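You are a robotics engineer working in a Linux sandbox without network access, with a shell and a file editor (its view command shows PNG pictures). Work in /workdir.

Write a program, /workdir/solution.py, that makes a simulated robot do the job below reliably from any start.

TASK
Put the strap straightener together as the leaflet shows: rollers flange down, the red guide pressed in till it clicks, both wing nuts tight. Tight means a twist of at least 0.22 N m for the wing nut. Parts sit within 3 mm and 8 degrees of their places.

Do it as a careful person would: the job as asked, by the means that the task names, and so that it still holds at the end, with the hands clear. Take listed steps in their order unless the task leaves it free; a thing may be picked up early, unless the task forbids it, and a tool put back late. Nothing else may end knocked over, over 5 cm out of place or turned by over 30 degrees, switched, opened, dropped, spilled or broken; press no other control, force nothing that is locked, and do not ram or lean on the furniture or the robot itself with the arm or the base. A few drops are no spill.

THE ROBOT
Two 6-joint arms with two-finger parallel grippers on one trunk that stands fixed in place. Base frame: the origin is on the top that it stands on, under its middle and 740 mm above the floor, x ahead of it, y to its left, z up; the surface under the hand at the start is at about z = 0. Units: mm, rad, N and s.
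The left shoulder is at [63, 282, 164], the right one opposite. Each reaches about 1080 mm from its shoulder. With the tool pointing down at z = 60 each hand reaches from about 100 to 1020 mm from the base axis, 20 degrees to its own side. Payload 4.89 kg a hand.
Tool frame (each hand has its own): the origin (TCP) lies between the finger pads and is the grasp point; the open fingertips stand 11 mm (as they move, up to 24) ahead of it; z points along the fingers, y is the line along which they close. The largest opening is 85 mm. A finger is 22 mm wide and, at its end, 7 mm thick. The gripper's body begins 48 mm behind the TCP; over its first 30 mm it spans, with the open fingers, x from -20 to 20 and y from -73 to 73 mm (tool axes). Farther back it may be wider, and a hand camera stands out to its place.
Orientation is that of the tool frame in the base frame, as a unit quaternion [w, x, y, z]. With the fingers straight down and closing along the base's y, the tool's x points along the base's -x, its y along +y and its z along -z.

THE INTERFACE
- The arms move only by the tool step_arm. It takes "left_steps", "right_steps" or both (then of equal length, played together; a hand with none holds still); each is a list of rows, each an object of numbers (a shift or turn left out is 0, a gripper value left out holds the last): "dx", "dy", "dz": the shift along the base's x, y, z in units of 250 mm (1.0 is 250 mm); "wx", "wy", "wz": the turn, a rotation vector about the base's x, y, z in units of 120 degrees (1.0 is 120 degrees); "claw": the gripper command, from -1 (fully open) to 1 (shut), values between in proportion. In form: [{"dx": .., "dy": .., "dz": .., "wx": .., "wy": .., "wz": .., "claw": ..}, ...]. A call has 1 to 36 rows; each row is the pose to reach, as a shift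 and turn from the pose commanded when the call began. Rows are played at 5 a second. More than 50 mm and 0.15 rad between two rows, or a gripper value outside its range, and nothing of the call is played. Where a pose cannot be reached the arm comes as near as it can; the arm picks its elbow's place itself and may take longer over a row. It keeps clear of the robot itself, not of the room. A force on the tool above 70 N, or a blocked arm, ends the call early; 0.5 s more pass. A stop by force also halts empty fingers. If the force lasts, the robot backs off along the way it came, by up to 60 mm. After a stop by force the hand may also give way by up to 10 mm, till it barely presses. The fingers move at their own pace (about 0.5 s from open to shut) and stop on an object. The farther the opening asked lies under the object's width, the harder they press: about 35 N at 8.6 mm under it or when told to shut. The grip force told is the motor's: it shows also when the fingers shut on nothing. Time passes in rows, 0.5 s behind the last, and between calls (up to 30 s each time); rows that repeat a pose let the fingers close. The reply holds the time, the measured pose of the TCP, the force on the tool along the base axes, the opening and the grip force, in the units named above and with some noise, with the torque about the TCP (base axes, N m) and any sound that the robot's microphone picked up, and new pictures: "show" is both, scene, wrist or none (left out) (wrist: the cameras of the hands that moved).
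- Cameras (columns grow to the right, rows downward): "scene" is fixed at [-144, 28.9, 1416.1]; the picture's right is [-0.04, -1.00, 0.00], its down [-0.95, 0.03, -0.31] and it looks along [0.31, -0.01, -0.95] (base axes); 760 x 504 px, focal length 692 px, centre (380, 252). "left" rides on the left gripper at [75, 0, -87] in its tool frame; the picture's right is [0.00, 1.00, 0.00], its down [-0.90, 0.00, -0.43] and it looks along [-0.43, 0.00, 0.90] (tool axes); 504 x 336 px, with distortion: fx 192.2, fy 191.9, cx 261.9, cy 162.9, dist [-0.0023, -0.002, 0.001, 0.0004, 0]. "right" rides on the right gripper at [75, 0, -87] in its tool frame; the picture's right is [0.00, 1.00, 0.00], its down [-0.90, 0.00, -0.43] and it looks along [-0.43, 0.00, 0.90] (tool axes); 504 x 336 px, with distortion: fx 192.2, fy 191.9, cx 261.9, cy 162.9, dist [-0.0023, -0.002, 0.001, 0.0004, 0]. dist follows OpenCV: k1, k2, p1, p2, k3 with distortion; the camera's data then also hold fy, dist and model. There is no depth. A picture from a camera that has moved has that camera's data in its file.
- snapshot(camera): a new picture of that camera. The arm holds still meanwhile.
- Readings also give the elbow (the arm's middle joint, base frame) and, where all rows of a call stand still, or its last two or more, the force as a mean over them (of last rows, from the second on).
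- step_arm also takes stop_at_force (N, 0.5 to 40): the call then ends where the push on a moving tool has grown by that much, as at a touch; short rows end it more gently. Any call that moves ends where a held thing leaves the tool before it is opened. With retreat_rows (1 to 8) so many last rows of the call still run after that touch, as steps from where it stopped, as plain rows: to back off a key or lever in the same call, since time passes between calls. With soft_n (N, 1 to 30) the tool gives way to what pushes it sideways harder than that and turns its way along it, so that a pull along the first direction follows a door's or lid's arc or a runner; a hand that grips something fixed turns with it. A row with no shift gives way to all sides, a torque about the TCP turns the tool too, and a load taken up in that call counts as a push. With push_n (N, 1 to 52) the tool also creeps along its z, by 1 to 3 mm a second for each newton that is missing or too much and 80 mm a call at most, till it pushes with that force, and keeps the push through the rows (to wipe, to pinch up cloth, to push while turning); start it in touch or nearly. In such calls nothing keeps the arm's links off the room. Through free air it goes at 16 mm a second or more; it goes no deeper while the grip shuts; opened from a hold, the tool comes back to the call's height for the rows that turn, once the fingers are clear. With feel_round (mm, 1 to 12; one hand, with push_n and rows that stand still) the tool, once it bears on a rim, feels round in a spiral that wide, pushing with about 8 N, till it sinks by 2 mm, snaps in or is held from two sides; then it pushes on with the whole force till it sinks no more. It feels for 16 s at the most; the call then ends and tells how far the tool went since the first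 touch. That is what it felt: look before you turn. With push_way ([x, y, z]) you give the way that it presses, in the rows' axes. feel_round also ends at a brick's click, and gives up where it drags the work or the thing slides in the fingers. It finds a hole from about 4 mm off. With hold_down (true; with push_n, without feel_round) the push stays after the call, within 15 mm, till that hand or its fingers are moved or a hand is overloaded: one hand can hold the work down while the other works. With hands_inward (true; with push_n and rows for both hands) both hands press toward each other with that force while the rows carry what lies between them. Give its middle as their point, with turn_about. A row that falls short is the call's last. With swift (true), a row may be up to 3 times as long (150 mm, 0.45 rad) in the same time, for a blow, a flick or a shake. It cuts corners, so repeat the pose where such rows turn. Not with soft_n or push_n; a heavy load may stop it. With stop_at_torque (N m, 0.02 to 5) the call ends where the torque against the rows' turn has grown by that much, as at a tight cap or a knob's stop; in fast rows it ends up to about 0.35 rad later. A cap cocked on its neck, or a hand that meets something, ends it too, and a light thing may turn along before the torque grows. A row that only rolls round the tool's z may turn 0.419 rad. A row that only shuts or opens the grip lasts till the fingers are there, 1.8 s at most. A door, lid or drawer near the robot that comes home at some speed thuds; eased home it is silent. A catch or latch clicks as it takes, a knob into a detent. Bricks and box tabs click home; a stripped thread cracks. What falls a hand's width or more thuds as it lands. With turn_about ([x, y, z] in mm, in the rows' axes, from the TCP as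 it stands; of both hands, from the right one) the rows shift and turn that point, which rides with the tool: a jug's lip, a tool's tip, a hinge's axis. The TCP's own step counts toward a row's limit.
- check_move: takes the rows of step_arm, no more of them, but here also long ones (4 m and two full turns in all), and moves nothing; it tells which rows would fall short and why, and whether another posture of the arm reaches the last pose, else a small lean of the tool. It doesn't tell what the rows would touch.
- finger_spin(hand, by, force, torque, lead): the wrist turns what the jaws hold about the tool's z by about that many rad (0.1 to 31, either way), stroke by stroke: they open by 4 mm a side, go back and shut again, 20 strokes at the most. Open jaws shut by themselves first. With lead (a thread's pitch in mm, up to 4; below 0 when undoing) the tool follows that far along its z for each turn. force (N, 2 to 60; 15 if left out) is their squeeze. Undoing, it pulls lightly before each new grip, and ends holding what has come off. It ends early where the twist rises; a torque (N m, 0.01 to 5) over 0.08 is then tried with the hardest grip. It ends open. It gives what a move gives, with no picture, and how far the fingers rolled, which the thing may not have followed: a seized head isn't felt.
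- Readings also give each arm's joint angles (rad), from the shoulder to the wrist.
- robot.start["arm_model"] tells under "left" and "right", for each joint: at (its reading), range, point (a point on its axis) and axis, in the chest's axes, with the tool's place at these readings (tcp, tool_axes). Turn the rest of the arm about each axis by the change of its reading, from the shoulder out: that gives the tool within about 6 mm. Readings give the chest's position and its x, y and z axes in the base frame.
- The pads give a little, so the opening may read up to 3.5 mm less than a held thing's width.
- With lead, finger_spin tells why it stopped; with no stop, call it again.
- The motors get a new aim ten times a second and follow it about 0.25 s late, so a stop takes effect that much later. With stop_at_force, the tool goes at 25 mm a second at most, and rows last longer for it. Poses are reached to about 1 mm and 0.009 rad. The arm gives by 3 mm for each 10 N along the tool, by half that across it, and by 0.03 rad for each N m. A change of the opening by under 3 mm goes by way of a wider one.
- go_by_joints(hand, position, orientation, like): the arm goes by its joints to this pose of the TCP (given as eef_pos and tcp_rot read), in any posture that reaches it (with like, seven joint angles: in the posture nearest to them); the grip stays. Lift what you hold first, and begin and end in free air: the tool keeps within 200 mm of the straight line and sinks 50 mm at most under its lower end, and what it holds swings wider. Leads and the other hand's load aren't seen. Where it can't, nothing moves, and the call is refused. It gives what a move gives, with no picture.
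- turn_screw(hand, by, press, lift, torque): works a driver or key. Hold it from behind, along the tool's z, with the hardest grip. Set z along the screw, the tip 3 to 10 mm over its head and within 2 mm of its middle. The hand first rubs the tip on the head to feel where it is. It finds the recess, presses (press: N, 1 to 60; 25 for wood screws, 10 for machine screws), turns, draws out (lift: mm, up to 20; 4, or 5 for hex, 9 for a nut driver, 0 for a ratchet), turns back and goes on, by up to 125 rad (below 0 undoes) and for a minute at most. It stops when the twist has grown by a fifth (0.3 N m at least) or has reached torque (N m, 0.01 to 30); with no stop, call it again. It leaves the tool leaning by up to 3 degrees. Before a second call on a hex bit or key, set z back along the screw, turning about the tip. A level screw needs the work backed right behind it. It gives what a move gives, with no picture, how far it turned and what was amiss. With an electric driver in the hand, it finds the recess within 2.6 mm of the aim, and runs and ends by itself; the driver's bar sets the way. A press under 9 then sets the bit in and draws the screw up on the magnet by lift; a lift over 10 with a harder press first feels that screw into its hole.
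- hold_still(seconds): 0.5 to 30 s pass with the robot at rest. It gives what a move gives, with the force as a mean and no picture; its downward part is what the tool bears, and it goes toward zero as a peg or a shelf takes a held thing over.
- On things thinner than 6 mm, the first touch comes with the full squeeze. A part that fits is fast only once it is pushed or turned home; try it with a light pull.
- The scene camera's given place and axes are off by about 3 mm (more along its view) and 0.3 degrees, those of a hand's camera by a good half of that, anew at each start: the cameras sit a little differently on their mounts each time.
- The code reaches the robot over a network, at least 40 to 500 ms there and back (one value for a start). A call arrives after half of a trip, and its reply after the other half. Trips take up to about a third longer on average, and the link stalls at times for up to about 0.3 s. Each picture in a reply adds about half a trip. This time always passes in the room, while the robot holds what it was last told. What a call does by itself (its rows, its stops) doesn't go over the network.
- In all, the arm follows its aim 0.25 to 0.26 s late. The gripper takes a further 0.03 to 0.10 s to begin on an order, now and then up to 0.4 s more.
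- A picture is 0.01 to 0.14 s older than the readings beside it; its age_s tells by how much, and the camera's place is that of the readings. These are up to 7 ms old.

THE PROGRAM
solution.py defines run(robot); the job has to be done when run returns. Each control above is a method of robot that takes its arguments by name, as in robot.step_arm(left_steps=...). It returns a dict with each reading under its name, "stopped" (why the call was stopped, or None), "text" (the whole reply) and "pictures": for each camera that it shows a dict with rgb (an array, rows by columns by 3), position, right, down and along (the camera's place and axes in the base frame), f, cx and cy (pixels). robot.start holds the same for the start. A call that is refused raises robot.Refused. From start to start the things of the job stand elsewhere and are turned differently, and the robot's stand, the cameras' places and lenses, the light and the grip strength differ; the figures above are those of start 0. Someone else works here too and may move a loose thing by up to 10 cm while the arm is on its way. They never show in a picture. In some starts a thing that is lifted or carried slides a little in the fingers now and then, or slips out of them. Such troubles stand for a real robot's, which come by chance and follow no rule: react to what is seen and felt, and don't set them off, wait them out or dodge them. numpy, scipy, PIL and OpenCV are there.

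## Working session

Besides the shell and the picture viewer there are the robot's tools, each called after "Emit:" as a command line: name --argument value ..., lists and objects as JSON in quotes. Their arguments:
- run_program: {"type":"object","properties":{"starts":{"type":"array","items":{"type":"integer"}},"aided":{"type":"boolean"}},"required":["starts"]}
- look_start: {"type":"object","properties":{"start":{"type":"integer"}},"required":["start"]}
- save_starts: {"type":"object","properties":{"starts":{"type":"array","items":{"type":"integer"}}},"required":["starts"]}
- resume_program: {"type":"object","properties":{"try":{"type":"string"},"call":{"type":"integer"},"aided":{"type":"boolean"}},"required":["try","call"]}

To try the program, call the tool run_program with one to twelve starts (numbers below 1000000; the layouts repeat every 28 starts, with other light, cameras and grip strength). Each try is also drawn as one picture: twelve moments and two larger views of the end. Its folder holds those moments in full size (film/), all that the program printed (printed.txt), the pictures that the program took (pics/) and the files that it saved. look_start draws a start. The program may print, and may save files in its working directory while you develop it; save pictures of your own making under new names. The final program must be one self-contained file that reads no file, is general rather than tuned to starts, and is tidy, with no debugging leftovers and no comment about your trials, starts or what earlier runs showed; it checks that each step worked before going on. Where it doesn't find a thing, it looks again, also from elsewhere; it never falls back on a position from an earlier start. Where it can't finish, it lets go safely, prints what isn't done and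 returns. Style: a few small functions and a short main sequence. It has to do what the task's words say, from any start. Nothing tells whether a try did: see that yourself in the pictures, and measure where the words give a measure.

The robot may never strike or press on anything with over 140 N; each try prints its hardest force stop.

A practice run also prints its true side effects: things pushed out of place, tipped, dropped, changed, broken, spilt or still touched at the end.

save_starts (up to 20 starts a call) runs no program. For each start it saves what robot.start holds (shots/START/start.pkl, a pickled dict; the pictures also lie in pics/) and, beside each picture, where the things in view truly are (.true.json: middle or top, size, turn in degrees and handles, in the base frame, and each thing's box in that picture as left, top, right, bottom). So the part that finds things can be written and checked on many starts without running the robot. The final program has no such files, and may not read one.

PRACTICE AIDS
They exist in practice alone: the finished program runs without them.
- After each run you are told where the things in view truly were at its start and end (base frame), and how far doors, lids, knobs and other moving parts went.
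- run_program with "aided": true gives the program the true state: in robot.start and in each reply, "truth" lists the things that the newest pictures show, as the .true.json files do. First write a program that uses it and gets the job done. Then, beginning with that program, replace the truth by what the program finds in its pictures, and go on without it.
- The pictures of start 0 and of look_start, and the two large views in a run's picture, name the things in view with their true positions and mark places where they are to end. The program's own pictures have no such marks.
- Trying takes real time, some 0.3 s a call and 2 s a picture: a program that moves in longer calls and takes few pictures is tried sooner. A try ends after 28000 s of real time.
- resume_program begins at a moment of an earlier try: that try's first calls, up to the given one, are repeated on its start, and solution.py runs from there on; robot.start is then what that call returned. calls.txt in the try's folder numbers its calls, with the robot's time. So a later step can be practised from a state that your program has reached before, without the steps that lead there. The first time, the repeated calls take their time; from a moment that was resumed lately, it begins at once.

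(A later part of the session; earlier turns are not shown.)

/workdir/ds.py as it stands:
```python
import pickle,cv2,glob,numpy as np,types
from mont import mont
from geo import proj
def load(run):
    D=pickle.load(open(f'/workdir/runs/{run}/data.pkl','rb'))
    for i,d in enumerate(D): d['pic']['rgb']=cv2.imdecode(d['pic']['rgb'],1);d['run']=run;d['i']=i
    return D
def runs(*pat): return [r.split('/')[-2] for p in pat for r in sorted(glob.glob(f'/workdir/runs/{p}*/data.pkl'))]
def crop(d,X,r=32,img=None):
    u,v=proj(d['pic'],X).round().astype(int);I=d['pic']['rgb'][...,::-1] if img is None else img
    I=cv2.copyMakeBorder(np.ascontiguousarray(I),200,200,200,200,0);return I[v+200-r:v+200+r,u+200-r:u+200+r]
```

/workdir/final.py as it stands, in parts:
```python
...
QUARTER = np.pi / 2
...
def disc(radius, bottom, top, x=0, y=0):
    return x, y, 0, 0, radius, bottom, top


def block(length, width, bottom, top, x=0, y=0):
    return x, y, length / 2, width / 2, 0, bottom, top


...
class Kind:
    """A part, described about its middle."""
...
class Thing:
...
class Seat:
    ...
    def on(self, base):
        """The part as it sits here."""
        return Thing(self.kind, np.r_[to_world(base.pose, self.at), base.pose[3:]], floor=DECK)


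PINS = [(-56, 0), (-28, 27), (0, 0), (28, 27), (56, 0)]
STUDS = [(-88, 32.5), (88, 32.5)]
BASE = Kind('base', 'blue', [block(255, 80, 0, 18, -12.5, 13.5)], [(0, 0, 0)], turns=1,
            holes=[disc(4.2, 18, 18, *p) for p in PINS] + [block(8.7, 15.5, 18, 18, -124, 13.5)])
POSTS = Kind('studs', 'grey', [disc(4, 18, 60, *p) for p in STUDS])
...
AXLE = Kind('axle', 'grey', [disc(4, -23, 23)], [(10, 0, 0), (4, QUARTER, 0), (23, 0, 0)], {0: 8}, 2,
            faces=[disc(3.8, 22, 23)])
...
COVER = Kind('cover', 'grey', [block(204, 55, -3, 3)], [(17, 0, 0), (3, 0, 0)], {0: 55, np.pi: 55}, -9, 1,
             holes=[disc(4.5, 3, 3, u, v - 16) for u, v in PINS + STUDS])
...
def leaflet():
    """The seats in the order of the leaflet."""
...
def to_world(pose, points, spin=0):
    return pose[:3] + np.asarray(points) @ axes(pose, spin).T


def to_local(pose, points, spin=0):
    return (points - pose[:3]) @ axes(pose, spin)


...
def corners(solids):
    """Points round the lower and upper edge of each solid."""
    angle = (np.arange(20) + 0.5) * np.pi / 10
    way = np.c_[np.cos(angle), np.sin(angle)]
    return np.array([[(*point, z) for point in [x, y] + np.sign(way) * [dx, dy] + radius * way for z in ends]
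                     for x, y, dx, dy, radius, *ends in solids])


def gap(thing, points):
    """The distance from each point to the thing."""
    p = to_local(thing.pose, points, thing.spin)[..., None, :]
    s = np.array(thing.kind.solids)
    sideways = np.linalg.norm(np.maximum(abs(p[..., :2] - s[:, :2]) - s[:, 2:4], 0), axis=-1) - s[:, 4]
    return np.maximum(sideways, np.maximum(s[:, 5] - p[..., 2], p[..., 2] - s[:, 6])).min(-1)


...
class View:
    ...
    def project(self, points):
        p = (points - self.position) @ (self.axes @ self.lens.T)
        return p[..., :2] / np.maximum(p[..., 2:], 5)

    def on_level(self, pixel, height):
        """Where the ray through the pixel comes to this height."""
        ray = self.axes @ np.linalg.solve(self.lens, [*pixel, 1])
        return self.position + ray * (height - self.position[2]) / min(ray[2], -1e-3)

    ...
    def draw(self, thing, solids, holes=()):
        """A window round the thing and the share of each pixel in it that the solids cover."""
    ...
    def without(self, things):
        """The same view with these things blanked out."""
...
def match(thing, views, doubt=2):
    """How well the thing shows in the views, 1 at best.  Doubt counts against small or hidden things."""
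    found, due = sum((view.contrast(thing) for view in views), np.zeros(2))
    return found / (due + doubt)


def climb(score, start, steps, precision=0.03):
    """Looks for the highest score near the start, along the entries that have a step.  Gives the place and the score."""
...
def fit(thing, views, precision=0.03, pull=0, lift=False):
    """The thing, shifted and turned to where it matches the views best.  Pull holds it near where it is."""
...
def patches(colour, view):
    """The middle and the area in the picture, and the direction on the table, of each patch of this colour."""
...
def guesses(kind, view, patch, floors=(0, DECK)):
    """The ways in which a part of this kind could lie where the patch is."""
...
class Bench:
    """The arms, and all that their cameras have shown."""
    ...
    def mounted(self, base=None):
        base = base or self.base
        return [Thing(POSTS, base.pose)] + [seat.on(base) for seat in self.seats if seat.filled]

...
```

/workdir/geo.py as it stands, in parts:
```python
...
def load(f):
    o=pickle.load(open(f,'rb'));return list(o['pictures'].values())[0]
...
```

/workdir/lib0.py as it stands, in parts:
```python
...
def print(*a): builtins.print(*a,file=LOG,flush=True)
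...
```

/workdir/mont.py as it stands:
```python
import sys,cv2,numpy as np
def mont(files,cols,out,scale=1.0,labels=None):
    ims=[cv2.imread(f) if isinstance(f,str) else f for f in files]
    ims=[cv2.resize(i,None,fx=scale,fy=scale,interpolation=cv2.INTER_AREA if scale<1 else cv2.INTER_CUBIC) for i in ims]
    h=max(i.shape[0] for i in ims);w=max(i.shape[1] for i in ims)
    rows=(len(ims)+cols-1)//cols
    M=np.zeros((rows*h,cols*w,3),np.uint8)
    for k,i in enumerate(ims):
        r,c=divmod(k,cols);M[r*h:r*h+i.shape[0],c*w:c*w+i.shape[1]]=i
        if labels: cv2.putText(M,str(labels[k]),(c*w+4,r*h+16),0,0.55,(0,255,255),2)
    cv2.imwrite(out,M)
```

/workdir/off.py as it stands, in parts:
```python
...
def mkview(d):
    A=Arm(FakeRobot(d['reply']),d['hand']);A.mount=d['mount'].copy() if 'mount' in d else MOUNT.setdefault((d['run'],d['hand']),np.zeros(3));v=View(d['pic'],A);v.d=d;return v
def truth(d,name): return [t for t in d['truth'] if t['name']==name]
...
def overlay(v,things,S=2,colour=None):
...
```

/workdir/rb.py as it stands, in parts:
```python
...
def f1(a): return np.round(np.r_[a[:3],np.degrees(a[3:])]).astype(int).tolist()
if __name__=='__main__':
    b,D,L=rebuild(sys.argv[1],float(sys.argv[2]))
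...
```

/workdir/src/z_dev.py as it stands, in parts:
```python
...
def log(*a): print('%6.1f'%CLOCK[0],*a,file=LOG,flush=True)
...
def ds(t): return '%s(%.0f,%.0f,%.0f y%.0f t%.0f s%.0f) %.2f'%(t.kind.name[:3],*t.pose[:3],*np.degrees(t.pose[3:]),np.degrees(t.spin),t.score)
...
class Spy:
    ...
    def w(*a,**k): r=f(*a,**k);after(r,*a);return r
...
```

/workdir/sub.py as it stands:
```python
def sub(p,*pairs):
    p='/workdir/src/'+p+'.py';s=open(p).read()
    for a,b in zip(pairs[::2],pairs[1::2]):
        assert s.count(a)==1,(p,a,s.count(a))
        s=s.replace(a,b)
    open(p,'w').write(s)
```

View /workdir/v/a.png

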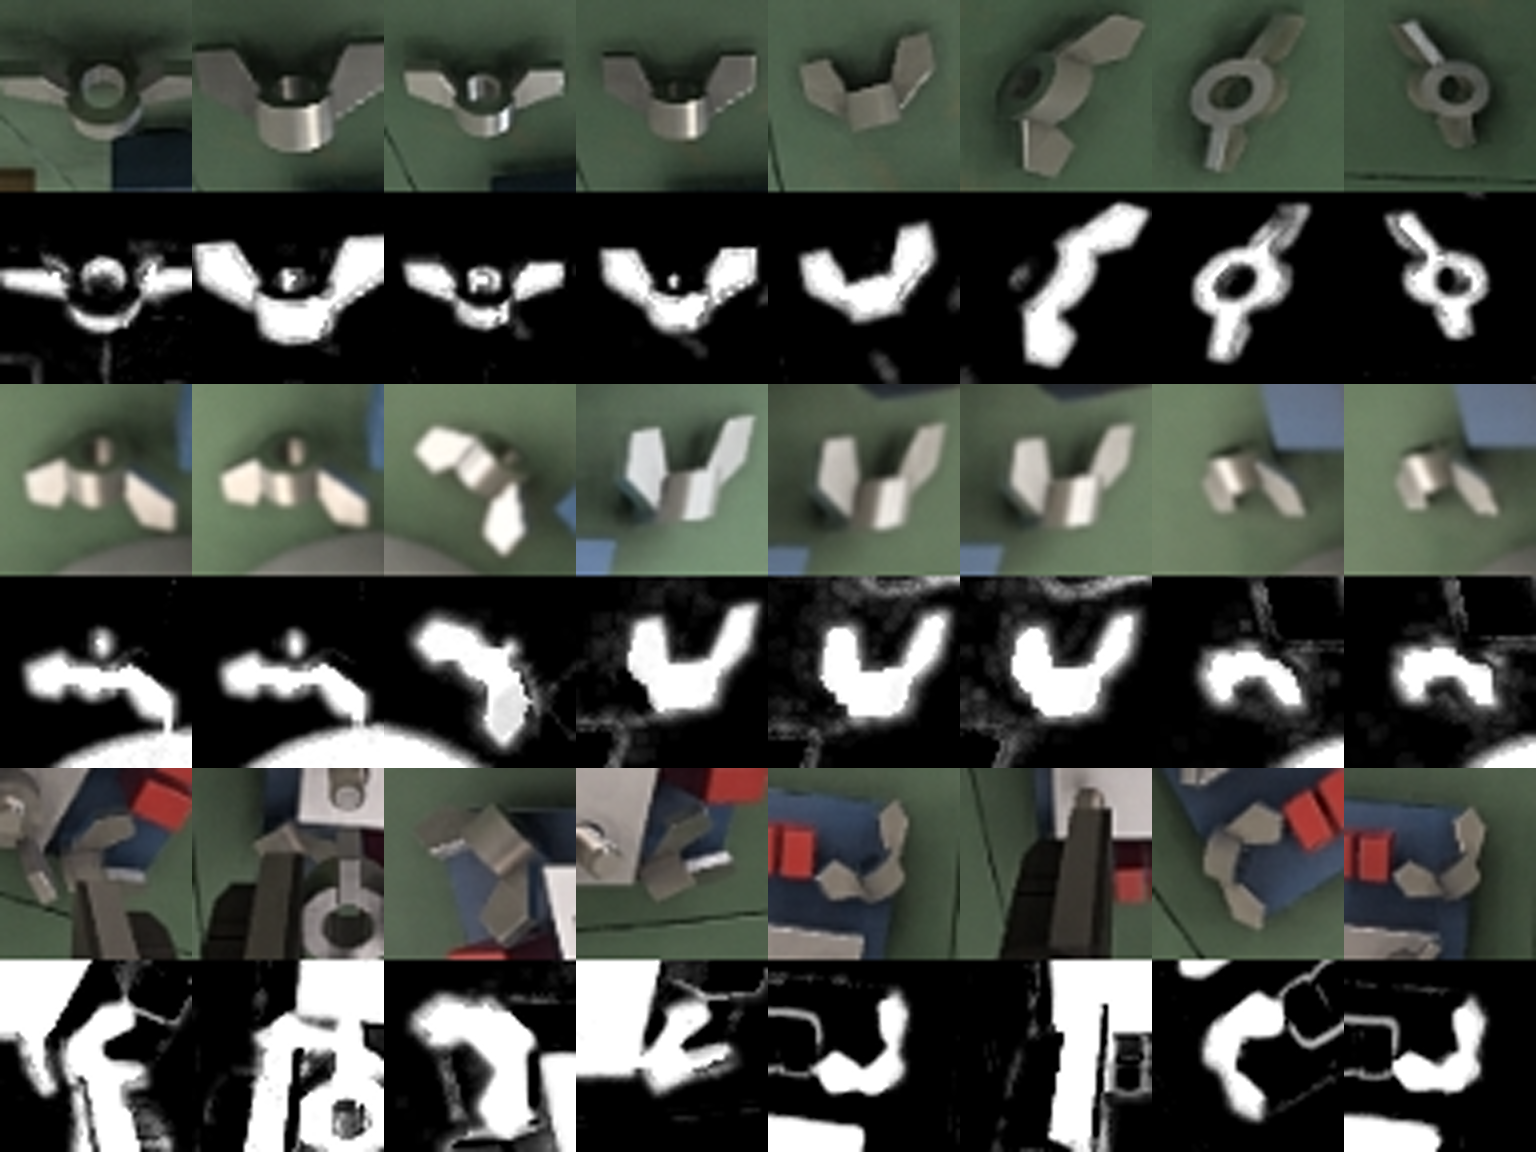

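```bash
cd /workdir && for s in 20 24 18 17; do echo "=== $s"; grep -E "TROUBLE|RELAY|SURVEY.*\(|ONBASE.* 0\.[3-9]|SHOWS.*False|TRACK False|TOUCH|force on the tool" runs/028_start$s/log.txt | grep -v set_down | sed 's/; the commanded pose.*//; s/ checks.*//; s/\(w [0-9]*\)\.[0-9]*/\1/' | cut -c1-170 | head -50; done
```

```text
=== 20
 147.9 TROUBLE assemble/insert DROPPED axle 1 at [264.7, -2.7, 107.1, -171.1, 11.2]
 170.9 ONBASE axl(261,-23,22 y-87 t90 s0) 0.86 [-10.5  30.2  21.8] None
 170.9 SURVEY 1000000000000000 axl(261,-23,22 y-87 t90 s0) 0.86 cpu 37
 170.9 PLAN axl(261,-23,22 y-87 t90 s0) 0.86 left RELAY [260.6, -23.4, 40.1, 2.5, 0.0] [290.0, 190.4, 22.2, 330.0, 0.0] w 46 cost 116
 233.4 ONBASE axl(221,-115,41 y-5 t0 s0) 0.07 [85.   0.7 40.9] None
 412.2 TROUBLE assemble/insert DROPPED axle 4 at [262.9, 117.6, 124.5, -92.0, -27.7]
 552.0 TROUBLE assemble/pick_up the part has gone
 693.2 SHOWS axle 4 1 False
 719.0 SHOWS axle 4 5 False
 719.0 PLAN axl(135,-16,4 y-143 t90 s0) 0.53 right RELAY [137.6, -20.0, 22.3, 127.4, 0.0] [264.3, 187.9, 22.2, 510.0, 0.0] w 46 cost 104
 742.3 PLAN axl(135,-14,4 y-142 t90 s0) 0.67 right RELAY [134.9, -14.4, 24.8, 37.6, 0.0] [260.0, 190.4, 24.8, 420.0, 0.0] w 7 cost 105
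 887.1 SHOWS axle 4 1 False
 918.4 SHOWS axle 4 5 False
 918.4 ONBASE axl(201,-96,22 y29 t90 s0) 0.73 [ 68.2 -22.4  21.9] None
 918.4 SURVEY 1111000000000000 axl(201,-96,22 y29 t90 s0) 0.73 cpu 248
 918.4 PLAN axl(201,-96,22 y29 t90 s0) 0.73 left RELAY [200.6, -96.3, 40.2, -60.7, 0.0] [290.0, 190.4, 22.2, 300.0, 0.0] w 46 cost 115
1688.6 TROUBLE assemble/insert DROPPED guide 12 at [255.5, 91.6, 125.0, -5.8, 0.0]
1718.3 PLAN gui(284,218,7 y136 t90 s0) 0.61 left RELAY [298.5, 203.5, 25.4, -44.0, -45.0] [301.6, -229.1, 36.9, 0.0, 45.0] w 22 cost 17
1747.5 PLAN gui(283,221,7 y136 t90 s0) 0.52 left RELAY [297.2, 206.4, 25.4, -44.1, -45.0] [301.6, -229.1, 36.9, 0.0, 45.0] w 22 cost 16
2058.8 TROUBLE assemble/insert DROPPED wing nut 14 at [271.3, 55.0, 98.4, 90.1, 0.0]
2130.9 TROUBLE assemble/tighten the fingers have lost the nut
2162.4 ONBASE win(285,87,26 y-55 t90 s0) 0.31 [-122.9   43.    26.4] None
2577.3 TROUBLE assemble/choose/find the part is not to be seen
=== 24
 203.7 TROUBLE assemble/insert DROPPED axle 3 at [238.9, -20.2, 125.2, -150.7, 0.0]
 225.1 ONBASE axl(251,-4,22 y-122 t90 s0) 0.63 [-56.1 -11.   21.6] None
 225.1 SURVEY 1110000000000000 axl(251,-4,22 y-122 t90 s0) 0.63 cpu 46
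 225.1 PLAN axl(251,-4,22 y-122 t90 s0) 0.63 left RELAY [250.7, -3.7, 39.9, -31.8, 0.0] [230.0, -257.9, 22.2, 300.0, 0.0] w 46 cost 117
 461.6 SHOWS axle 4 1 False
 620.3 TROUBLE assemble/insert DROPPED white roller 7 at [254.1, -63.3, 125.0, 13.6, 22.5]
 642.5 ONBASE whi(260,-60,31 y-107 t0 s0) 0.78 [-0.3 -0.3 30.6] 7
 909.1 TROUBLE assemble/insert DROPPED guide 12 at [305.6, -171.0, 125.6, 42.5, 0.1]
 935.2 ONBASE gui(304,-170,34 y47 t0 s0) 0.71 [109.   47.9  34. ] None
 935.2 SURVEY 1111111111110000 gui(304,-170,34 y47 t0 s0) 0.71 cpu 235
=== 18
 484.5 TROUBLE assemble/insert DROPPED white roller 9 at [373.2, 238.2, 125.9, 58.8, -0.1]
 528.4 TROUBLE assemble/pick_up the part has gone
 675.4 TROUBLE assemble/insert DROPPED spacer 10 at [256.9, 88.2, 116.1, 66.6, 0.0]
 697.7 ONBASE spa(198,103,26 y1 t90 s0) 0.61 [-110.4  -24.4   26.2] None
 697.7 SURVEY 1111111111000000 spa(198,103,26 y1 t90 s0) 0.61 cpu 138
 697.7 PLAN spa(198,103,26 y1 t90 s0) 0.61 right RELAY [198.0, 102.8, 44.4, 90.9, 0.0] [320.0, 219.9, 26.1, 420.0, 0.0] w 22 cost 111
 803.2 PLAN spa(319,221,8 y-32 t90 s0) 0.70 right RELAY [302.5, 231.0, 25.5, 148.2, -45.0] [311.3, 174.6, 30.0, 300.0, 45.0] w 16 cost 0
 822.7 PLAN spa(319,221,8 y-32 t90 s0) 0.72 right RELAY [303.3, 230.5, 25.5, 148.5, -45.0] [311.3, 174.6, 30.0, 300.0, 45.0] w 16 cost 0
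1379.5 TROUBLE assemble/insert DROPPED wing nut 15 at [275.9, -89.1, 125.0, 79.0, 0.0]
=== 17
 631.6 TROUBLE assemble/insert DROPPED spacer 10 at [272.9, 55.0, 110.0, 74.5, 11.2]
 704.4 PLAN spa(244,152,8 y-75 t90 s0) 0.61 right RELAY [239.1, 170.2, 25.5, 105.2, -45.0] [334.9, 112.6, 30.0, 330.0, 45.0] w 16 cost 0
 716.0 PLAN spa(245,151,8 y-76 t90 s0) 0.70 right RELAY [240.6, 169.0, 25.5, 104.5, -45.0] [334.9, 112.6, 30.0, 330.0, 45.0] w 16 cost 0
 802.7 TROUBLE assemble/insert DROPPED spacer 11 at [316.7, 12.2, 124.8, 43.7, 0.0]
1003.3 TROUBLE assemble/insert DROPPED cover 13 at [260.0, -32.2, 89.2, 89.7, 11.2]
1031.4 ONBASE cov(257,-29,43 y-90 t0 s0) 0.80 [-0.1 15.9 42.9] 13
```

```bash
cd /workdir && ./ev 028_start20 400 1130 210 | grep -vE "THINGS|sweep|comb"; echo; ./ev 028_start24 395 500 210 | grep -vE "THINGS|sweep|comb"; ./ev 028_start18 484 530 210
```

```text
 404.6 l assemble/pick_up/grip/step {} [278.8, 169.4, 25.3] w 7.5 F [-0.1, 0.4, 0.4] 
 412.2 TROUBLE assemble/insert DROPPED axle 4 at [262.9, 117.6, 124.5, -92.0, -27.7]
 436.9 ONBASE axl(214,-115,41 y-6 t0 s0) 0.04 [84.9 -6.1 40.8] None
 436.9 SURVEY 1111000000000000 cpu 82
 505.7 PLAN axl(332,182,4 y135 t90 s0) 0.60 right seat [315.5, 199.4, 25.5, 134.6, -45.0] [219.9, -65.3, 54.0, -81.1, 45.0] w 8 cost 0
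 528.1 CALIB right 0.91 [ 1.   0.4 -0.1] [230.8, -30.6, 0.0, -95.9, 0.0]
 541.9 PLAN axl(335,181,4 y134 t90 s0) 0.64 right seat [318.9, 198.2, 25.5, 133.6, -45.0] [203.8, -89.7, 54.0, 9.1, 45.0] w 8 cost 1
 552.0 PIC 58 assemble/pick_up/look [305.7, 211.9, 43.6, 133.6, -44.9]
 552.0 TROUBLE assemble/pick_up the part has gone
 578.1 ONBASE axl(223,-115,41 y-5 t0 s0) 0.06 [85.   1.4 40.9] None
 578.1 SURVEY 1111000000000000 cpu 121
 618.4 PLAN axl(398,236,4 y-46 t90 s0) 0.59 right seat [381.6, 253.6, 25.5, 134.4, -45.0] [203.8, -89.6, 54.0, 9.0, 45.0] w 8 cost 1
 642.0 PLAN axl(399,235,4 y-46 t90 s0) 0.69 right seat [382.7, 252.1, 25.5, 134.5, -45.0] [203.8, -89.6, 54.0, 9.0, 45.0] w 8 cost 1
 651.6 PIC 71 assemble/pick_up/look [370.0, 265.0, 44.0, 134.4, -45.0]
 658.8 r assemble/pick_up/grip/step {} [383.1, 251.8, 25.4] w 8.1 F [-0.4, 0.6, 0.3] 
 667.4 PIC 72 assemble/insert/insert/look [204.8, -90.3, 125.9, 9.3, 45.1] ('axle', [1.1, -0.2, -29.2], 179)
 689.3 r assemble/insert/insert/press/step {'push_n': 10, 'feel_round': 4} [207.8, -85.1, 55.0] w 8.0 F [-0.5, -1.3, 8.3]  the right tool went since the first touch: [1.5, 4.6, -5.9]
 693.2 PIC 73 assemble/look [208.5, -83.9, 122.9, 9.8, 45.2]
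 693.2 SHOWS axle 4 1 False
 719.0 SHOWS axle 4 5 False
 719.0 ONBASE axl(235,-118,41 y173 t0 s0) 0.05 [86.2 12.7 41. ] None
 719.0 SURVEY 1111000000000000 cpu 158
 719.0 PLAN axl(135,-16,4 y-143 t90 s0) 0.53 right RELAY [137.6, -20.0, 22.3, 127.4, 0.0] [264.3, 187.9, 22.2, 510.0, 0.0] w 46.00000000000003 cost 104
 742.3 PLAN axl(135,-14,4 y-142 t90 s0) 0.67 right RELAY [134.9, -14.4, 24.8, 37.6, 0.0] [260.0, 190.4, 24.8, 420.0, 0.0] w 7.90150672476112 cost 105
 753.6 PIC 80 assemble/pick_up/look [134.6, -14.1, 51.5, 37.6, 0.0]
 760.9 r assemble/pick_up/grip/step {} [134.9, -14.8, 24.4] w 7.9 F [-0.2, 0.5, -0.2] 
 768.6 r assemble/set_down/go/step {'stop_at_force': 3} [259.7, 191.6, 24.4] w 7.9 F [0.2, -0.4, 0.6] stopped in row 5 (right hand): TOUCH
 794.7 ONBASE axl(235,-117,41 y169 t0 s0) 0.05 [85.8 12.7 41. ] None
 794.7 SURVEY 1111000000000000 cpu 181
 815.7 PLAN axl(262,191,4 y61 t90 s0) 0.57 left seat [250.3, 169.5, 25.5, -119.0, -45.0] [205.6, -95.1, 54.0, 24.1, 45.0] w 8 cost 0
 824.9 PLAN axl(262,191,4 y-119 t90 s0) 0.66 left seat [250.5, 170.4, 25.5, -119.3, -45.0] [205.6, -95.1, 54.0, 24.1, 45.0] w 8 cost 0
 840.6 PIC 87 assemble/pick_up/look [240.7, 154.0, 45.1, -119.4, -44.9]
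 849.2 l assemble/pick_up/grip/step {} [250.3, 169.4, 25.0] w 7.4 F [-0.4, -0.4, 0.6] 
 859.5 PIC 88 assemble/insert/insert/look [206.3, -94.9, 123.9, 23.9, 45.0] ('axle', [-3.3, -0.4, -32.0], 179)
 882.1 l assemble/insert/insert/press/step {'push_n': 10, 'feel_round': 4} [209.8, -93.6, 59.5] w 7.4 F [-1.2, -0.2, 9.6]  the left tool went since the first touch: [3.5, 1.0, -5.7]
 887.1 PIC 89 assemble/look [209.6, -92.7, 122.5, 25.3, 46.0]
 887.1 SHOWS axle 4 1 False
 918.4 SHOWS axle 4 5 False
 918.4 ONBASE axl(201,-96,22 y29 t90 s0) 0.73 [ 68.2 -22.4  21.9] None
 918.4 SURVEY 1111000000000000 axl(201,-96,22 y29 t90 s0) 0.73 cpu 248
 918.4 PLAN axl(201,-96,22 y29 t90 s0) 0.73 left RELAY [200.6, -96.3, 40.2, -60.7, 0.0] [290.0, 190.4, 22.2, 300.0, 0.0] w 46.00000000000004 cost 115
 943.2 PIC 95 assemble/pick_up/look [201.0, -96.2, 67.3, -60.8, 0.3]
 952.2 l assemble/pick_up/grip/step {} [199.9, -96.1, 40.1] w 46.1 F [-0.1, 0.6, 0.4] 
 961.5 l assemble/set_down/go/step {'stop_at_force': 3} [290.6, 190.9, 21.5] w 46.1 F [-0.2, 0.6, 0.2] stopped in row 6 (left hand): TOUCH
 993.9 ONBASE axl(218,-116,40 y-6 t0 s0) 0.06 [85.9 -2.7 40.2] None
 993.9 SURVEY 1111000000000000 cpu 268
 993.9 PLAN axl(290,190,4 y30 t90 s0) 0.59 left seat [269.2, 177.7, 25.5, -150.0, -45.0] [203.9, -95.1, 54.0, 24.0, 45.0] w 8 cost 0
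1029.7 PLAN axl(290,190,4 y30 t90 s0) 0.62 left seat [268.9, 178.2, 25.5, -149.9, -45.0] [203.9, -95.1, 54.0, 24.0, 45.0] w 8 cost 0
1043.5 PIC 102 assemble/pick_up/look [252.9, 168.7, 44.9, -150.1, -44.9]
1052.2 l assemble/pick_up/grip/step {} [270.3, 177.9, 25.8] w 8.0 F [0.4, 0.0, -0.5] 
1063.3 PIC 103 assemble/insert/insert/look [203.5, -95.8, 124.7, 24.0, 45.0] ('axle', [-1.7, -0.3, -33.2], 179)
1086.1 l assemble/insert/insert/press/step {'push_n': 10, 'feel_round': 4} [209.6, -94.6, 59.3] w 8.0 F [-0.6, 0.8, 5.7]  the left tool went since the first touch: [3.9, 0.1, -6.0]
1088.9 PIC 104 assemble/insert/insert/look [210.4, -94.9, 121.5, 27.4, 44.9] ('axle', [2.6, 0.2, -27.3], 176)
1115.7 l assemble/insert/insert/press/step {'push_n': 10, 'feel_round': 4} [204.9, -94.9, 43.0] w 7.7 F [1.8, 1.8, 6.3]  the left tool went since the first touch: [-1.5, -1.3, -6.4]
1120.8 PIC 105 assemble/look [203.6, -94.9, 121.9, 26.6, 46.9]
1120.8 SHOWS axle 4 1 True

 398.4 PIC 47 assemble/pick_up/look [263.8, -236.3, 48.8, 30.9, -34.0]
 405.0 l assemble/pick_up/grip/step {} [249.9, -245.4, 27.0] w 7.3 F [0.8, 0.1, 1.0] 
 411.4 PIC 48 assemble/insert/insert/look [239.3, -127.2, 124.1, 28.7, 56.1] ('axle', [-6.6, 0.3, -31.7], 1)
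 432.7 l assemble/insert/insert/press/step {'push_n': 10, 'feel_round': 4} [241.6, -126.4, 59.9] w 8.0 F [-1.5, -0.8, 8.1]  the left tool went since the first touch: [0.4, 0.6, -4.2]
 434.7 PIC 49 assemble/insert/insert/look [243.7, -125.4, 123.2, 27.5, 56.4] ('axle', [-3.9, 0.3, -28.9], 2)
 457.4 l assemble/insert/insert/press/step {'push_n': 10, 'feel_round': 4} [237.1, -126.1, 44.9] w 7.7 F [0.7, -0.1, 8.8]  the left tool went since the first touch: [-2.7, 0.6, -3.9]
 461.6 PIC 50 assemble/look [235.9, -125.3, 122.1, 26.4, 56.8]
 461.6 SHOWS axle 4 1 False
 484.4 SURVEY 1111100000000000 cpu 109
 484.4 PLAN whi(344,124,10 y63 t0 s0) 0.74 left seat [343.8, 124.0, 31.5, -71.9, 0.0] [262.0, -4.0, 49.5, -76.5, 0.0] w 32 cost 0
 484.5 TROUBLE assemble/insert DROPPED white roller 9 at [373.2, 238.2, 125.9, 58.8, -0.1]
 505.5 ONBASE whi(241,-60,29 y-83 t0 s0) -0.00 [55.9 -0.1 28.5] 9
 505.5 THINGS cov(366,6,17 y-99 t0 s0) 0.73 win(158,-80,10 y37 t0 s0) 0.73 whi(373,238,10 y47 t0 s0) 0.77 gui(290,-179,16 y46 t0 s0) 0.70 win(235,-263,10 y249 t0 s0) 0.73 spa(110,-120,11 y-154 t0 s0) 0.62 axl(1
 505.5 SURVEY 1111111110000000 cpu 75
 505.5 PLAN whi(373,238,10 y47 t0 s0) 0.77 right seat [372.6, 238.4, 31.5, 17.3, 0.0] [241.1, -59.8, 49.5, 51.6, 0.0] w 32 cost 0
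 522.5 PLAN whi(373,239,10 y14 t0 s0) 0.84 right seat [373.1, 238.6, 31.5, 44.1, 0.0] [241.1, -59.8, 49.5, 51.6, 0.0] w 32 cost 0
 528.4 PIC 64 assemble/pick_up/look [373.8, 238.3, 58.9, 44.0, 0.2]
 528.4 TROUBLE assemble/pick_up the part has gone
```

```bash
cd /workdir && cat > t38.py <<'E'
from off import *
sets=[('028_start26',[118,128,129,120,119]),('028_start26',[134,154,155,133,132]),('028_start27',[108,179,148,128,126]),('028_start20',[184,216,195,183])]
G=[];Ds={}
for run,idx in sets:
    D=Ds.setdefault(run,ds.load(run));t=[t for t in truth(D[idx[0]],'wing nut') if t['tilt']>10][0]
    V=[mkview(D[i]) for i in idx if any(x['tilt']>10 for x in truth(D[i],'wing nut'))]
    G.append((t,V))
def kind(w): return Kind('n','grey',[disc(7.5,-10,0)]+[block(3.5,b-a,lo,hi,0,s*(a+b)/2) for a,b,lo,hi in w for s in (1,-1)],turns=2,holes=[])
def best(k,t,V):
    ways=[Thing(k,np.r_[t['centre'],np.radians(t['yaw']+90*q),np.radians(t['tilt']),]) for q in (1,3)]
    return max((fit(w,V,lift=True) for w in ways),key=lambda w:w.score)
old=kind([(7,19,-6,10)]);W=np.array([(7,13,-5,3),(9,17,-1,8),(14,19,2,10)],float)
P=[best(kind(W),t,V) for t,V in G]
for (t,V),p in zip(G,P): print(t['centre'],t['yaw'],t['tilt'],'old %.2f'%best(old,t,V).score,'new %.2f'%p.score,p.pose[:3].round(1),np.degrees(p.pose[3]).round())
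for n in (2,3):
  w0=W if n==3 else np.array([(7,14,-4,4),(11,19,1,10)],float)
  def sc(x):
    k=kind(x.reshape(-1,4));corners.cache_clear();return np.mean([match(replace(p,kind=k),V) for p,(t,V) in zip(P[:3],G)])
  x=w0.ravel()
  for _ in range(2): x,s=climb(sc,x,[1.5]*len(x),.1)
  print(x.reshape(-1,4).round(1),s)
ims=[]
for p,(t,V) in zip(P,G):
    row=[]
    for v in V[:4]:
        I=overlay(v,[replace(p,kind=kind(x.reshape(-1,4)))],5);u=(v.project(p.pose[:3])*5).astype(int);I=cv2.copyMakeBorder(I,200,200,200,200,0);row.append(I[u[1]+60:u[1]+340,u[0]+60:u[0]+340])
    ims.append(np.hstack(row+[row[0]*0]*(4-len(row))))
cv2.imwrite('v/a.png',np.vstack(ims))
E
python3 t38.py
```

```text
[286.0, -212.0, 8.0] 172.0 90 old 0.35 new 0.50 [ 285.3 -212.1    8.9] 441.0
[284.0, -223.0, 7.0] 178.0 121 old 0.47 new 0.61 [ 283.1 -221.6    7.4] 447.0
[39.0, 72.0, 8.0] -42.0 90 old 0.32 new 0.35 [37.4 72.1  8. ] 47.0
[285.0, 88.0, 28.0] -139.0 75 old 0.43 new 0.48 [284.9  88.4  29.1] -50.0
[[ 7.1 13.  -3.6  4.4]
 [ 9.3 18.   1.2  8.3]] 0.5119998940630708
[[ 6.7 11.5 -4.5  3.8]
 [ 9.  14.8 -1.   8.3]
 [13.  18.3  2.2  8.3]] 0.5280066981147943
```

View /workdir/v/a.png

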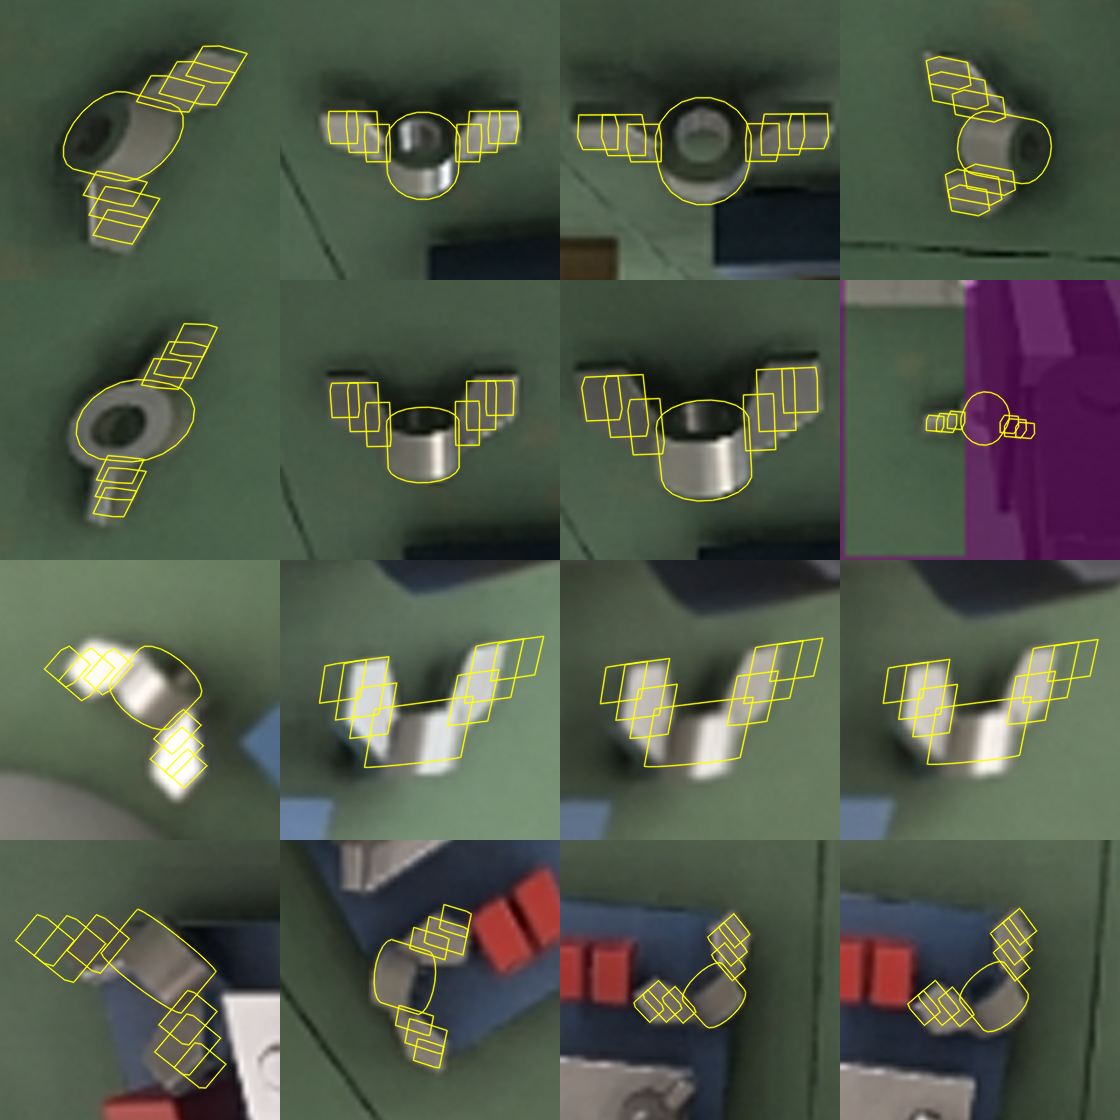

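```bash
cd /workdir && python3 - <<'E'
from sub import sub
sub('a_head','''NUT = Kind('wing nut', 'grey', [disc(7.5, -10, 0), block(3.5, 12, -6, 10, 0, 13), block(3.5, 12, -6, 10, 0, -13)],
           [(10, 0, 0), (7.5, QUARTER, 0)], {0: 38, QUARTER: 15}, -8, 2, holes=[disc(4, 0, 0)],
           faces=[disc(7.5, 0, 0), block(3.5, 7, 10, 10, 0, 15.5), block(3.5, 7, 10, 10, 0, -15.5)])
''','''WINGS = [block(3.5, *size, 0, y * side) for *size, y in ((6, -4, 4, 10), (9.5, 1, 9, 14.2)) for side in (1, -1)]
NUT = Kind('wing nut', 'grey', [disc(7.5, -10, 0), *WINGS],
           [(10, 0, 0), (7.5, QUARTER, 0.3), (7.5, QUARTER, -0.3), (6.5, 2.1, 0)], {0: 38, QUARTER: 15}, -8, 2,
           holes=[disc(4, 0, 0)], faces=[disc(7.5, 0, 0), block(3.5, 7, 10, 10, 0, 15.5), block(3.5, 7, 10, 10, 0, -15.5)])
DARK_NUT = replace(NUT, colour='hole', holes=(), faces=None)    # as it shows against the cover
''')
E
cat > t39.py <<'E'
from off import *
import sys
def dark(b,views):
    things=[t for t in b.mounted() if t.kind is not COVER and t.pose[2]<45 and t.kind in (AXLE,POSTS) or t.kind is NUT]
    things=[Thing(Kind('x','x',[disc(5,46,54,*p) for p in PINS]+[disc(4.5,46,60,*p) for p in STUDS]),b.base.pose)]+[t for t in b.mounted() if t.kind is NUT]
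    V=[v.without(things) for v in views];cover=b.seats[13].on(b.base)
    P=[(v,p) for v in V for p in patches('hole',v) if gap(cover,v.on_level(p[0],52))<12]
    ways=[w for v,p in P for w in guesses(DARK_NUT,v,p,(46,)) if gap(cover,w.pose[:3]*[1,1,0]+[0,0,43])<3]
    ways=sorted(ways,key=lambda w:-match(w,V,12))[:6]+[replace(s.on(b.base),kind=DARK_NUT,pose=s.on(b.base).pose+[0,0,0,a,0]) for s in b.seats[14:] if not s.filled for a in (0,.8,1.6,2.4)]
    return sorted((fit(w,V,.1,.002,lift=True) for w in ways),key=lambda w:-match(w,V,12)),V,len(P)
ims=[]
for run in ds.runs('028'):
    D=ds.load(run);i=0
    while i<len(D):
        g=[]
        while i<len(D) and 'survey/looks' in D[i]['tag']: g.append(D[i]);i+=1
        i+=1
        if not g or not g[0]['filled'][13] or g[0]['i']>190: continue
        b=Bench.__new__(Bench);b.seats=leaflet();b.base=Thing(BASE,g[0]['base'].copy())
        for s,f in zip(b.seats,g[0]['filled']): s.filled=f
        if all(g[0]['filled']): continue
        t0=time.time();w,V,n=dark(b,[mkview(d) for d in g]);w=w[0]
        tr={(*to_local(b.base.pose,np.array(t['centre'])).round().astype(int).tolist(),t['tilt']) for d in g for t in truth(d,'wing nut') if t['centre'][2]>40 and abs(t['centre'][2]-56)>.6}
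        print(run[4:],g[0]['i'],n,'%.0fs'%(time.time()-t0),to_local(b.base.pose,w.pose[:3]).round(),'t%.0f s%.1f %.2f'%(np.degrees(w.pose[4]),w.spin,w.score),np.round([match(w,[v]) for v in V],2),tr)
        if tr:
            row=[]
            for v in V:
                I=overlay(v,[w],4,'hole');u=(v.project(w.pose[:3])*4).astype(int);I=cv2.copyMakeBorder(I,400,400,400,400,0);row.append(I[u[1]+260:u[1]+540,u[0]+260:u[0]+540])
            ims.append(np.hstack(row+[row[0]*0]*(5-len(row))))
cv2.imwrite('v/a.png',np.vstack(ims))
E
python3 t39.py
```

```text
start10 82 30 2s [-112.   10.   49.] t0 s0.0 0.21 [0.41 0.4  0.23 0.12 0.22] set()
start10 89 34 2s [-61.  26.  52.] t120 s0.0 0.45 [0.64 0.45 0.21 0.48 0.5 ] {(-61, 26, 53, 121)}
start10 112 30 2s [-80.  29.  56.] t0 s0.0 0.23 [0.07 0.25 0.22 0.22 0.47] set()
start10 119 29 2s [-82.  31.  54.] t0 s0.0 0.26 [0.19 0.28 0.22 0.28 0.5 ] set()
start10 130 34 2s [-83.  31.  56.] t0 s0.0 0.27 [0.28 0.37 0.32 0.24 0.12] set()
start10 151 32 2s [-85.  35.  59.] t0 s0.0 0.33 [0.   0.28 0.26 0.55 0.42] set()
start18 120 23 2s [-111.   10.   52.] t0 s0.0 0.22 [0.41 0.23 0.4  0.16 0.16] set()
start18 131 39 2s [-82.  31.  55.] t0 s0.0 0.23 [0.   0.45 0.26 0.15 0.25] set()
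start20 171 27 2s [-101.   23.   53.] t90 s0.3 0.23 [0.44 0.42 0.16 0.04 0.3 ] set()
start20 178 52 3s [-102.   24.   52.] t90 s0.3 0.25 [ 0.42  0.59  0.16  0.05  0.35  0.21  0.3  -0.01  0.37  0.55] {(-79, 34, 62, 60)}
start24 111 21 2s [-111.   16.   46.] t120 s0.0 0.24 [0.44 0.4  0.24 0.15 0.33] set()
start26 82 51 2s [-107.   18.   53.] t120 s0.0 0.25 [0.38 0.37 0.21 0.13 0.26] set()
start26 88 40 2s [-107.   18.   52.] t120 s0.0 0.24 [0.   0.25 0.14 0.25 0.35] set()
start26 95 53 2s [-110.   17.   50.] t120 s0.0 0.22 [0.26 0.31 0.18 0.2  0.42] set()
start26 112 108 3s [-77.  30.  53.] t120 s0.0 0.19 [0.   0.14 0.19 0.11 0.25 0.   0.24 0.11 0.19 0.23] {(73, 15, 54, 90)}
start26 130 42 1s [-78.  30.  52.] t120 s0.0 0.20 [0.03 0.3  0.2  0.12 0.25] set()
start26 156 40 2s [-80.  30.  55.] t0 s0.0 0.24 [0.   0.45 0.26 0.15 0.24] set()
start26 188 31 2s [-84.  34.  56.] t0 s0.0 0.38 [0.   0.41 0.39 0.32 0.42] set()
start27 93 44 2s [-109.   10.   51.] t120 s0.0 0.20 [0.17 0.3  0.2  0.15 0.28] set()
start27 100 45 2s [-79.   8.  56.] t0 s0.0 0.34 [0.28 0.41 0.29 0.33 0.45] {(-86, 4, 52, 122)}
start27 124 46 2s [-84.  33.  52.] t0 s0.0 0.25 [0.07 0.36 0.32 0.31 0.36] set()
start27 144 46 2s [-81.  32.  56.] t0 s0.0 0.22 [0.01 0.31 0.26 0.27 0.29] set()
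start27 177 32 1s [-35. -17.  56.] t0 s0.0 0.10 [0.   0.16 0.11 0.17 0.02] set()Traceback (most recent call last):
  File "/workdir/t39.py", line 30, in <module>
    cv2.imwrite('v/a.png',np.vstack(ims))
                          ~~~~~~~~~^^^^^
    return _nx.concatenate(arrs, 0, dtype=dtype, casting=casting)
           ~~~~~~~~~~~~~~~^^^^^^^^^^^^^^^^^^^^^^^^^^^^^^^^^^^^^^^
ValueError: all the input array dimensions except for the concatenation axis must match exactly, but along dimension 1, the array at index 0 has size 1400 and the array at index 1 has size 2800
```

View /workdir/v/a.png

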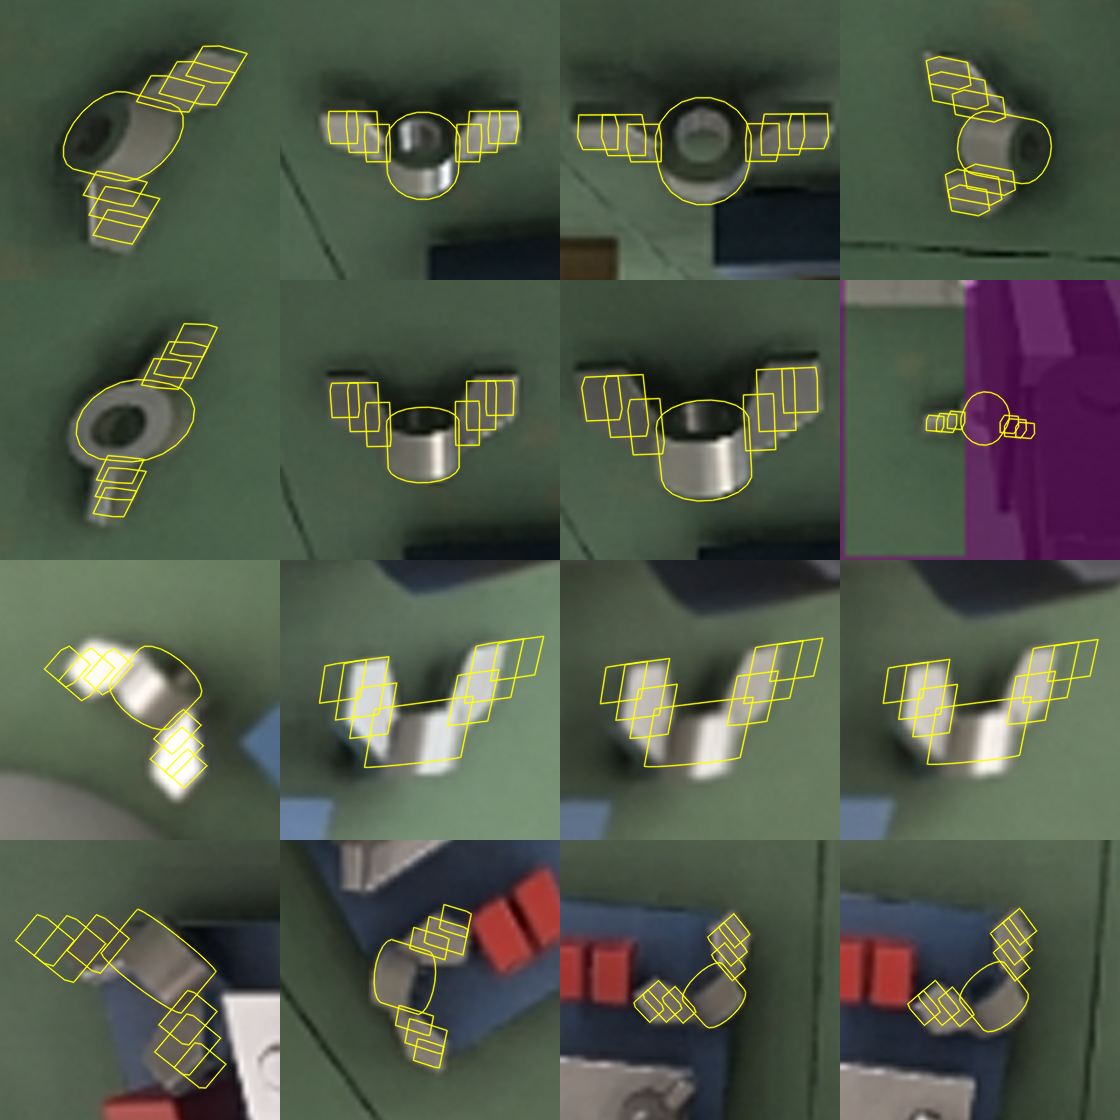

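```bash
cd /workdir && cat > t40.py <<'E'
from off import *
import sys,pickle,os
def cases():
  for run in ds.runs(*sys.argv[1:]):
    D=ds.load(run);i=0
    while i<len(D):
        g=[]
        while i<len(D) and 'survey/looks' in D[i]['tag'] and len(g)<5: g.append(D[i]);i+=1
        i+=not g
        if not g or not g[0]['filled'][13] or g[0]['i']>190: continue
        b=Bench.__new__(Bench);b.seats=leaflet();b.base=Thing(BASE,g[0]['base'].copy())
        for s,f in zip(b.seats,g[0]['filled']): s.filled=f
        if all(g[0]['filled']): continue
        tr={(*to_local(b.base.pose,np.array(t['centre'])).round().astype(int).tolist(),t['tilt']) for d in g for t in truth(d,'wing nut') if t['centre'][2]>40 and abs(t['centre'][2]-56)>.6}
        yield run[4:],g,b,[mkview(d) for d in g],tr
if __name__=='__main__':
  ims=[]
  for name,g,b,views,tr in cases():
    if not tr and len(ims)%2==0 and name not in('start18','start24'): continue
    cover=b.seats[13].on(b.base);grid=to_world(cover.pose,np.dstack([*np.meshgrid(np.arange(-110,111),np.arange(-35,36)),np.full((71,221),7)]))
    things=[Thing(Kind('x','x',[disc(5,46,54,*p) for p in PINS]+[disc(5,46,61,*p) for p in STUDS]),b.base.pose)]+[t for t in b.mounted() if t.kind is NUT]
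    E=[];W=[]
    for v in views:
        rgb=cv2.undistort(v.d['pic']['rgb'],v.lens,np.array(v.d['pic']['dist']));L=np.log(rgb.astype(np.float32).mean(-1)+10)
        e=np.hypot(cv2.Sobel(L,-1,1,0),cv2.Sobel(L,-1,0,1))/8
        win,c=v.draw(cover,[block(201,52,3,3)]);m=np.zeros_like(L);m[win]=c>.99;m*=v.without(things).valid
        p=v.project(grid).astype(np.float32);E.append(cv2.remap(np.clip(e/.06,0,1)*m,p,None,1));W.append(cv2.remap(m,p,None,1))
    mean=np.sum(E,0)/(np.sum(W,0)+.5)
    I=np.hstack([*E[1:],mean]+[mean*0]*(5-len(E)));I=cv2.cvtColor(np.uint8(cv2.resize(I,None,fx=1.4,fy=1.4)*255),cv2.COLOR_GRAY2BGR);cv2.putText(I,'%s %d %s'%(name,g[0]['i'],tr or ''),(3,10),0,.4,(0,255,255));ims.append(I)
  cv2.imwrite('v/a.png',np.vstack(ims[:14]))
E
python3 t40.py 028
```

```text
(no output)
```

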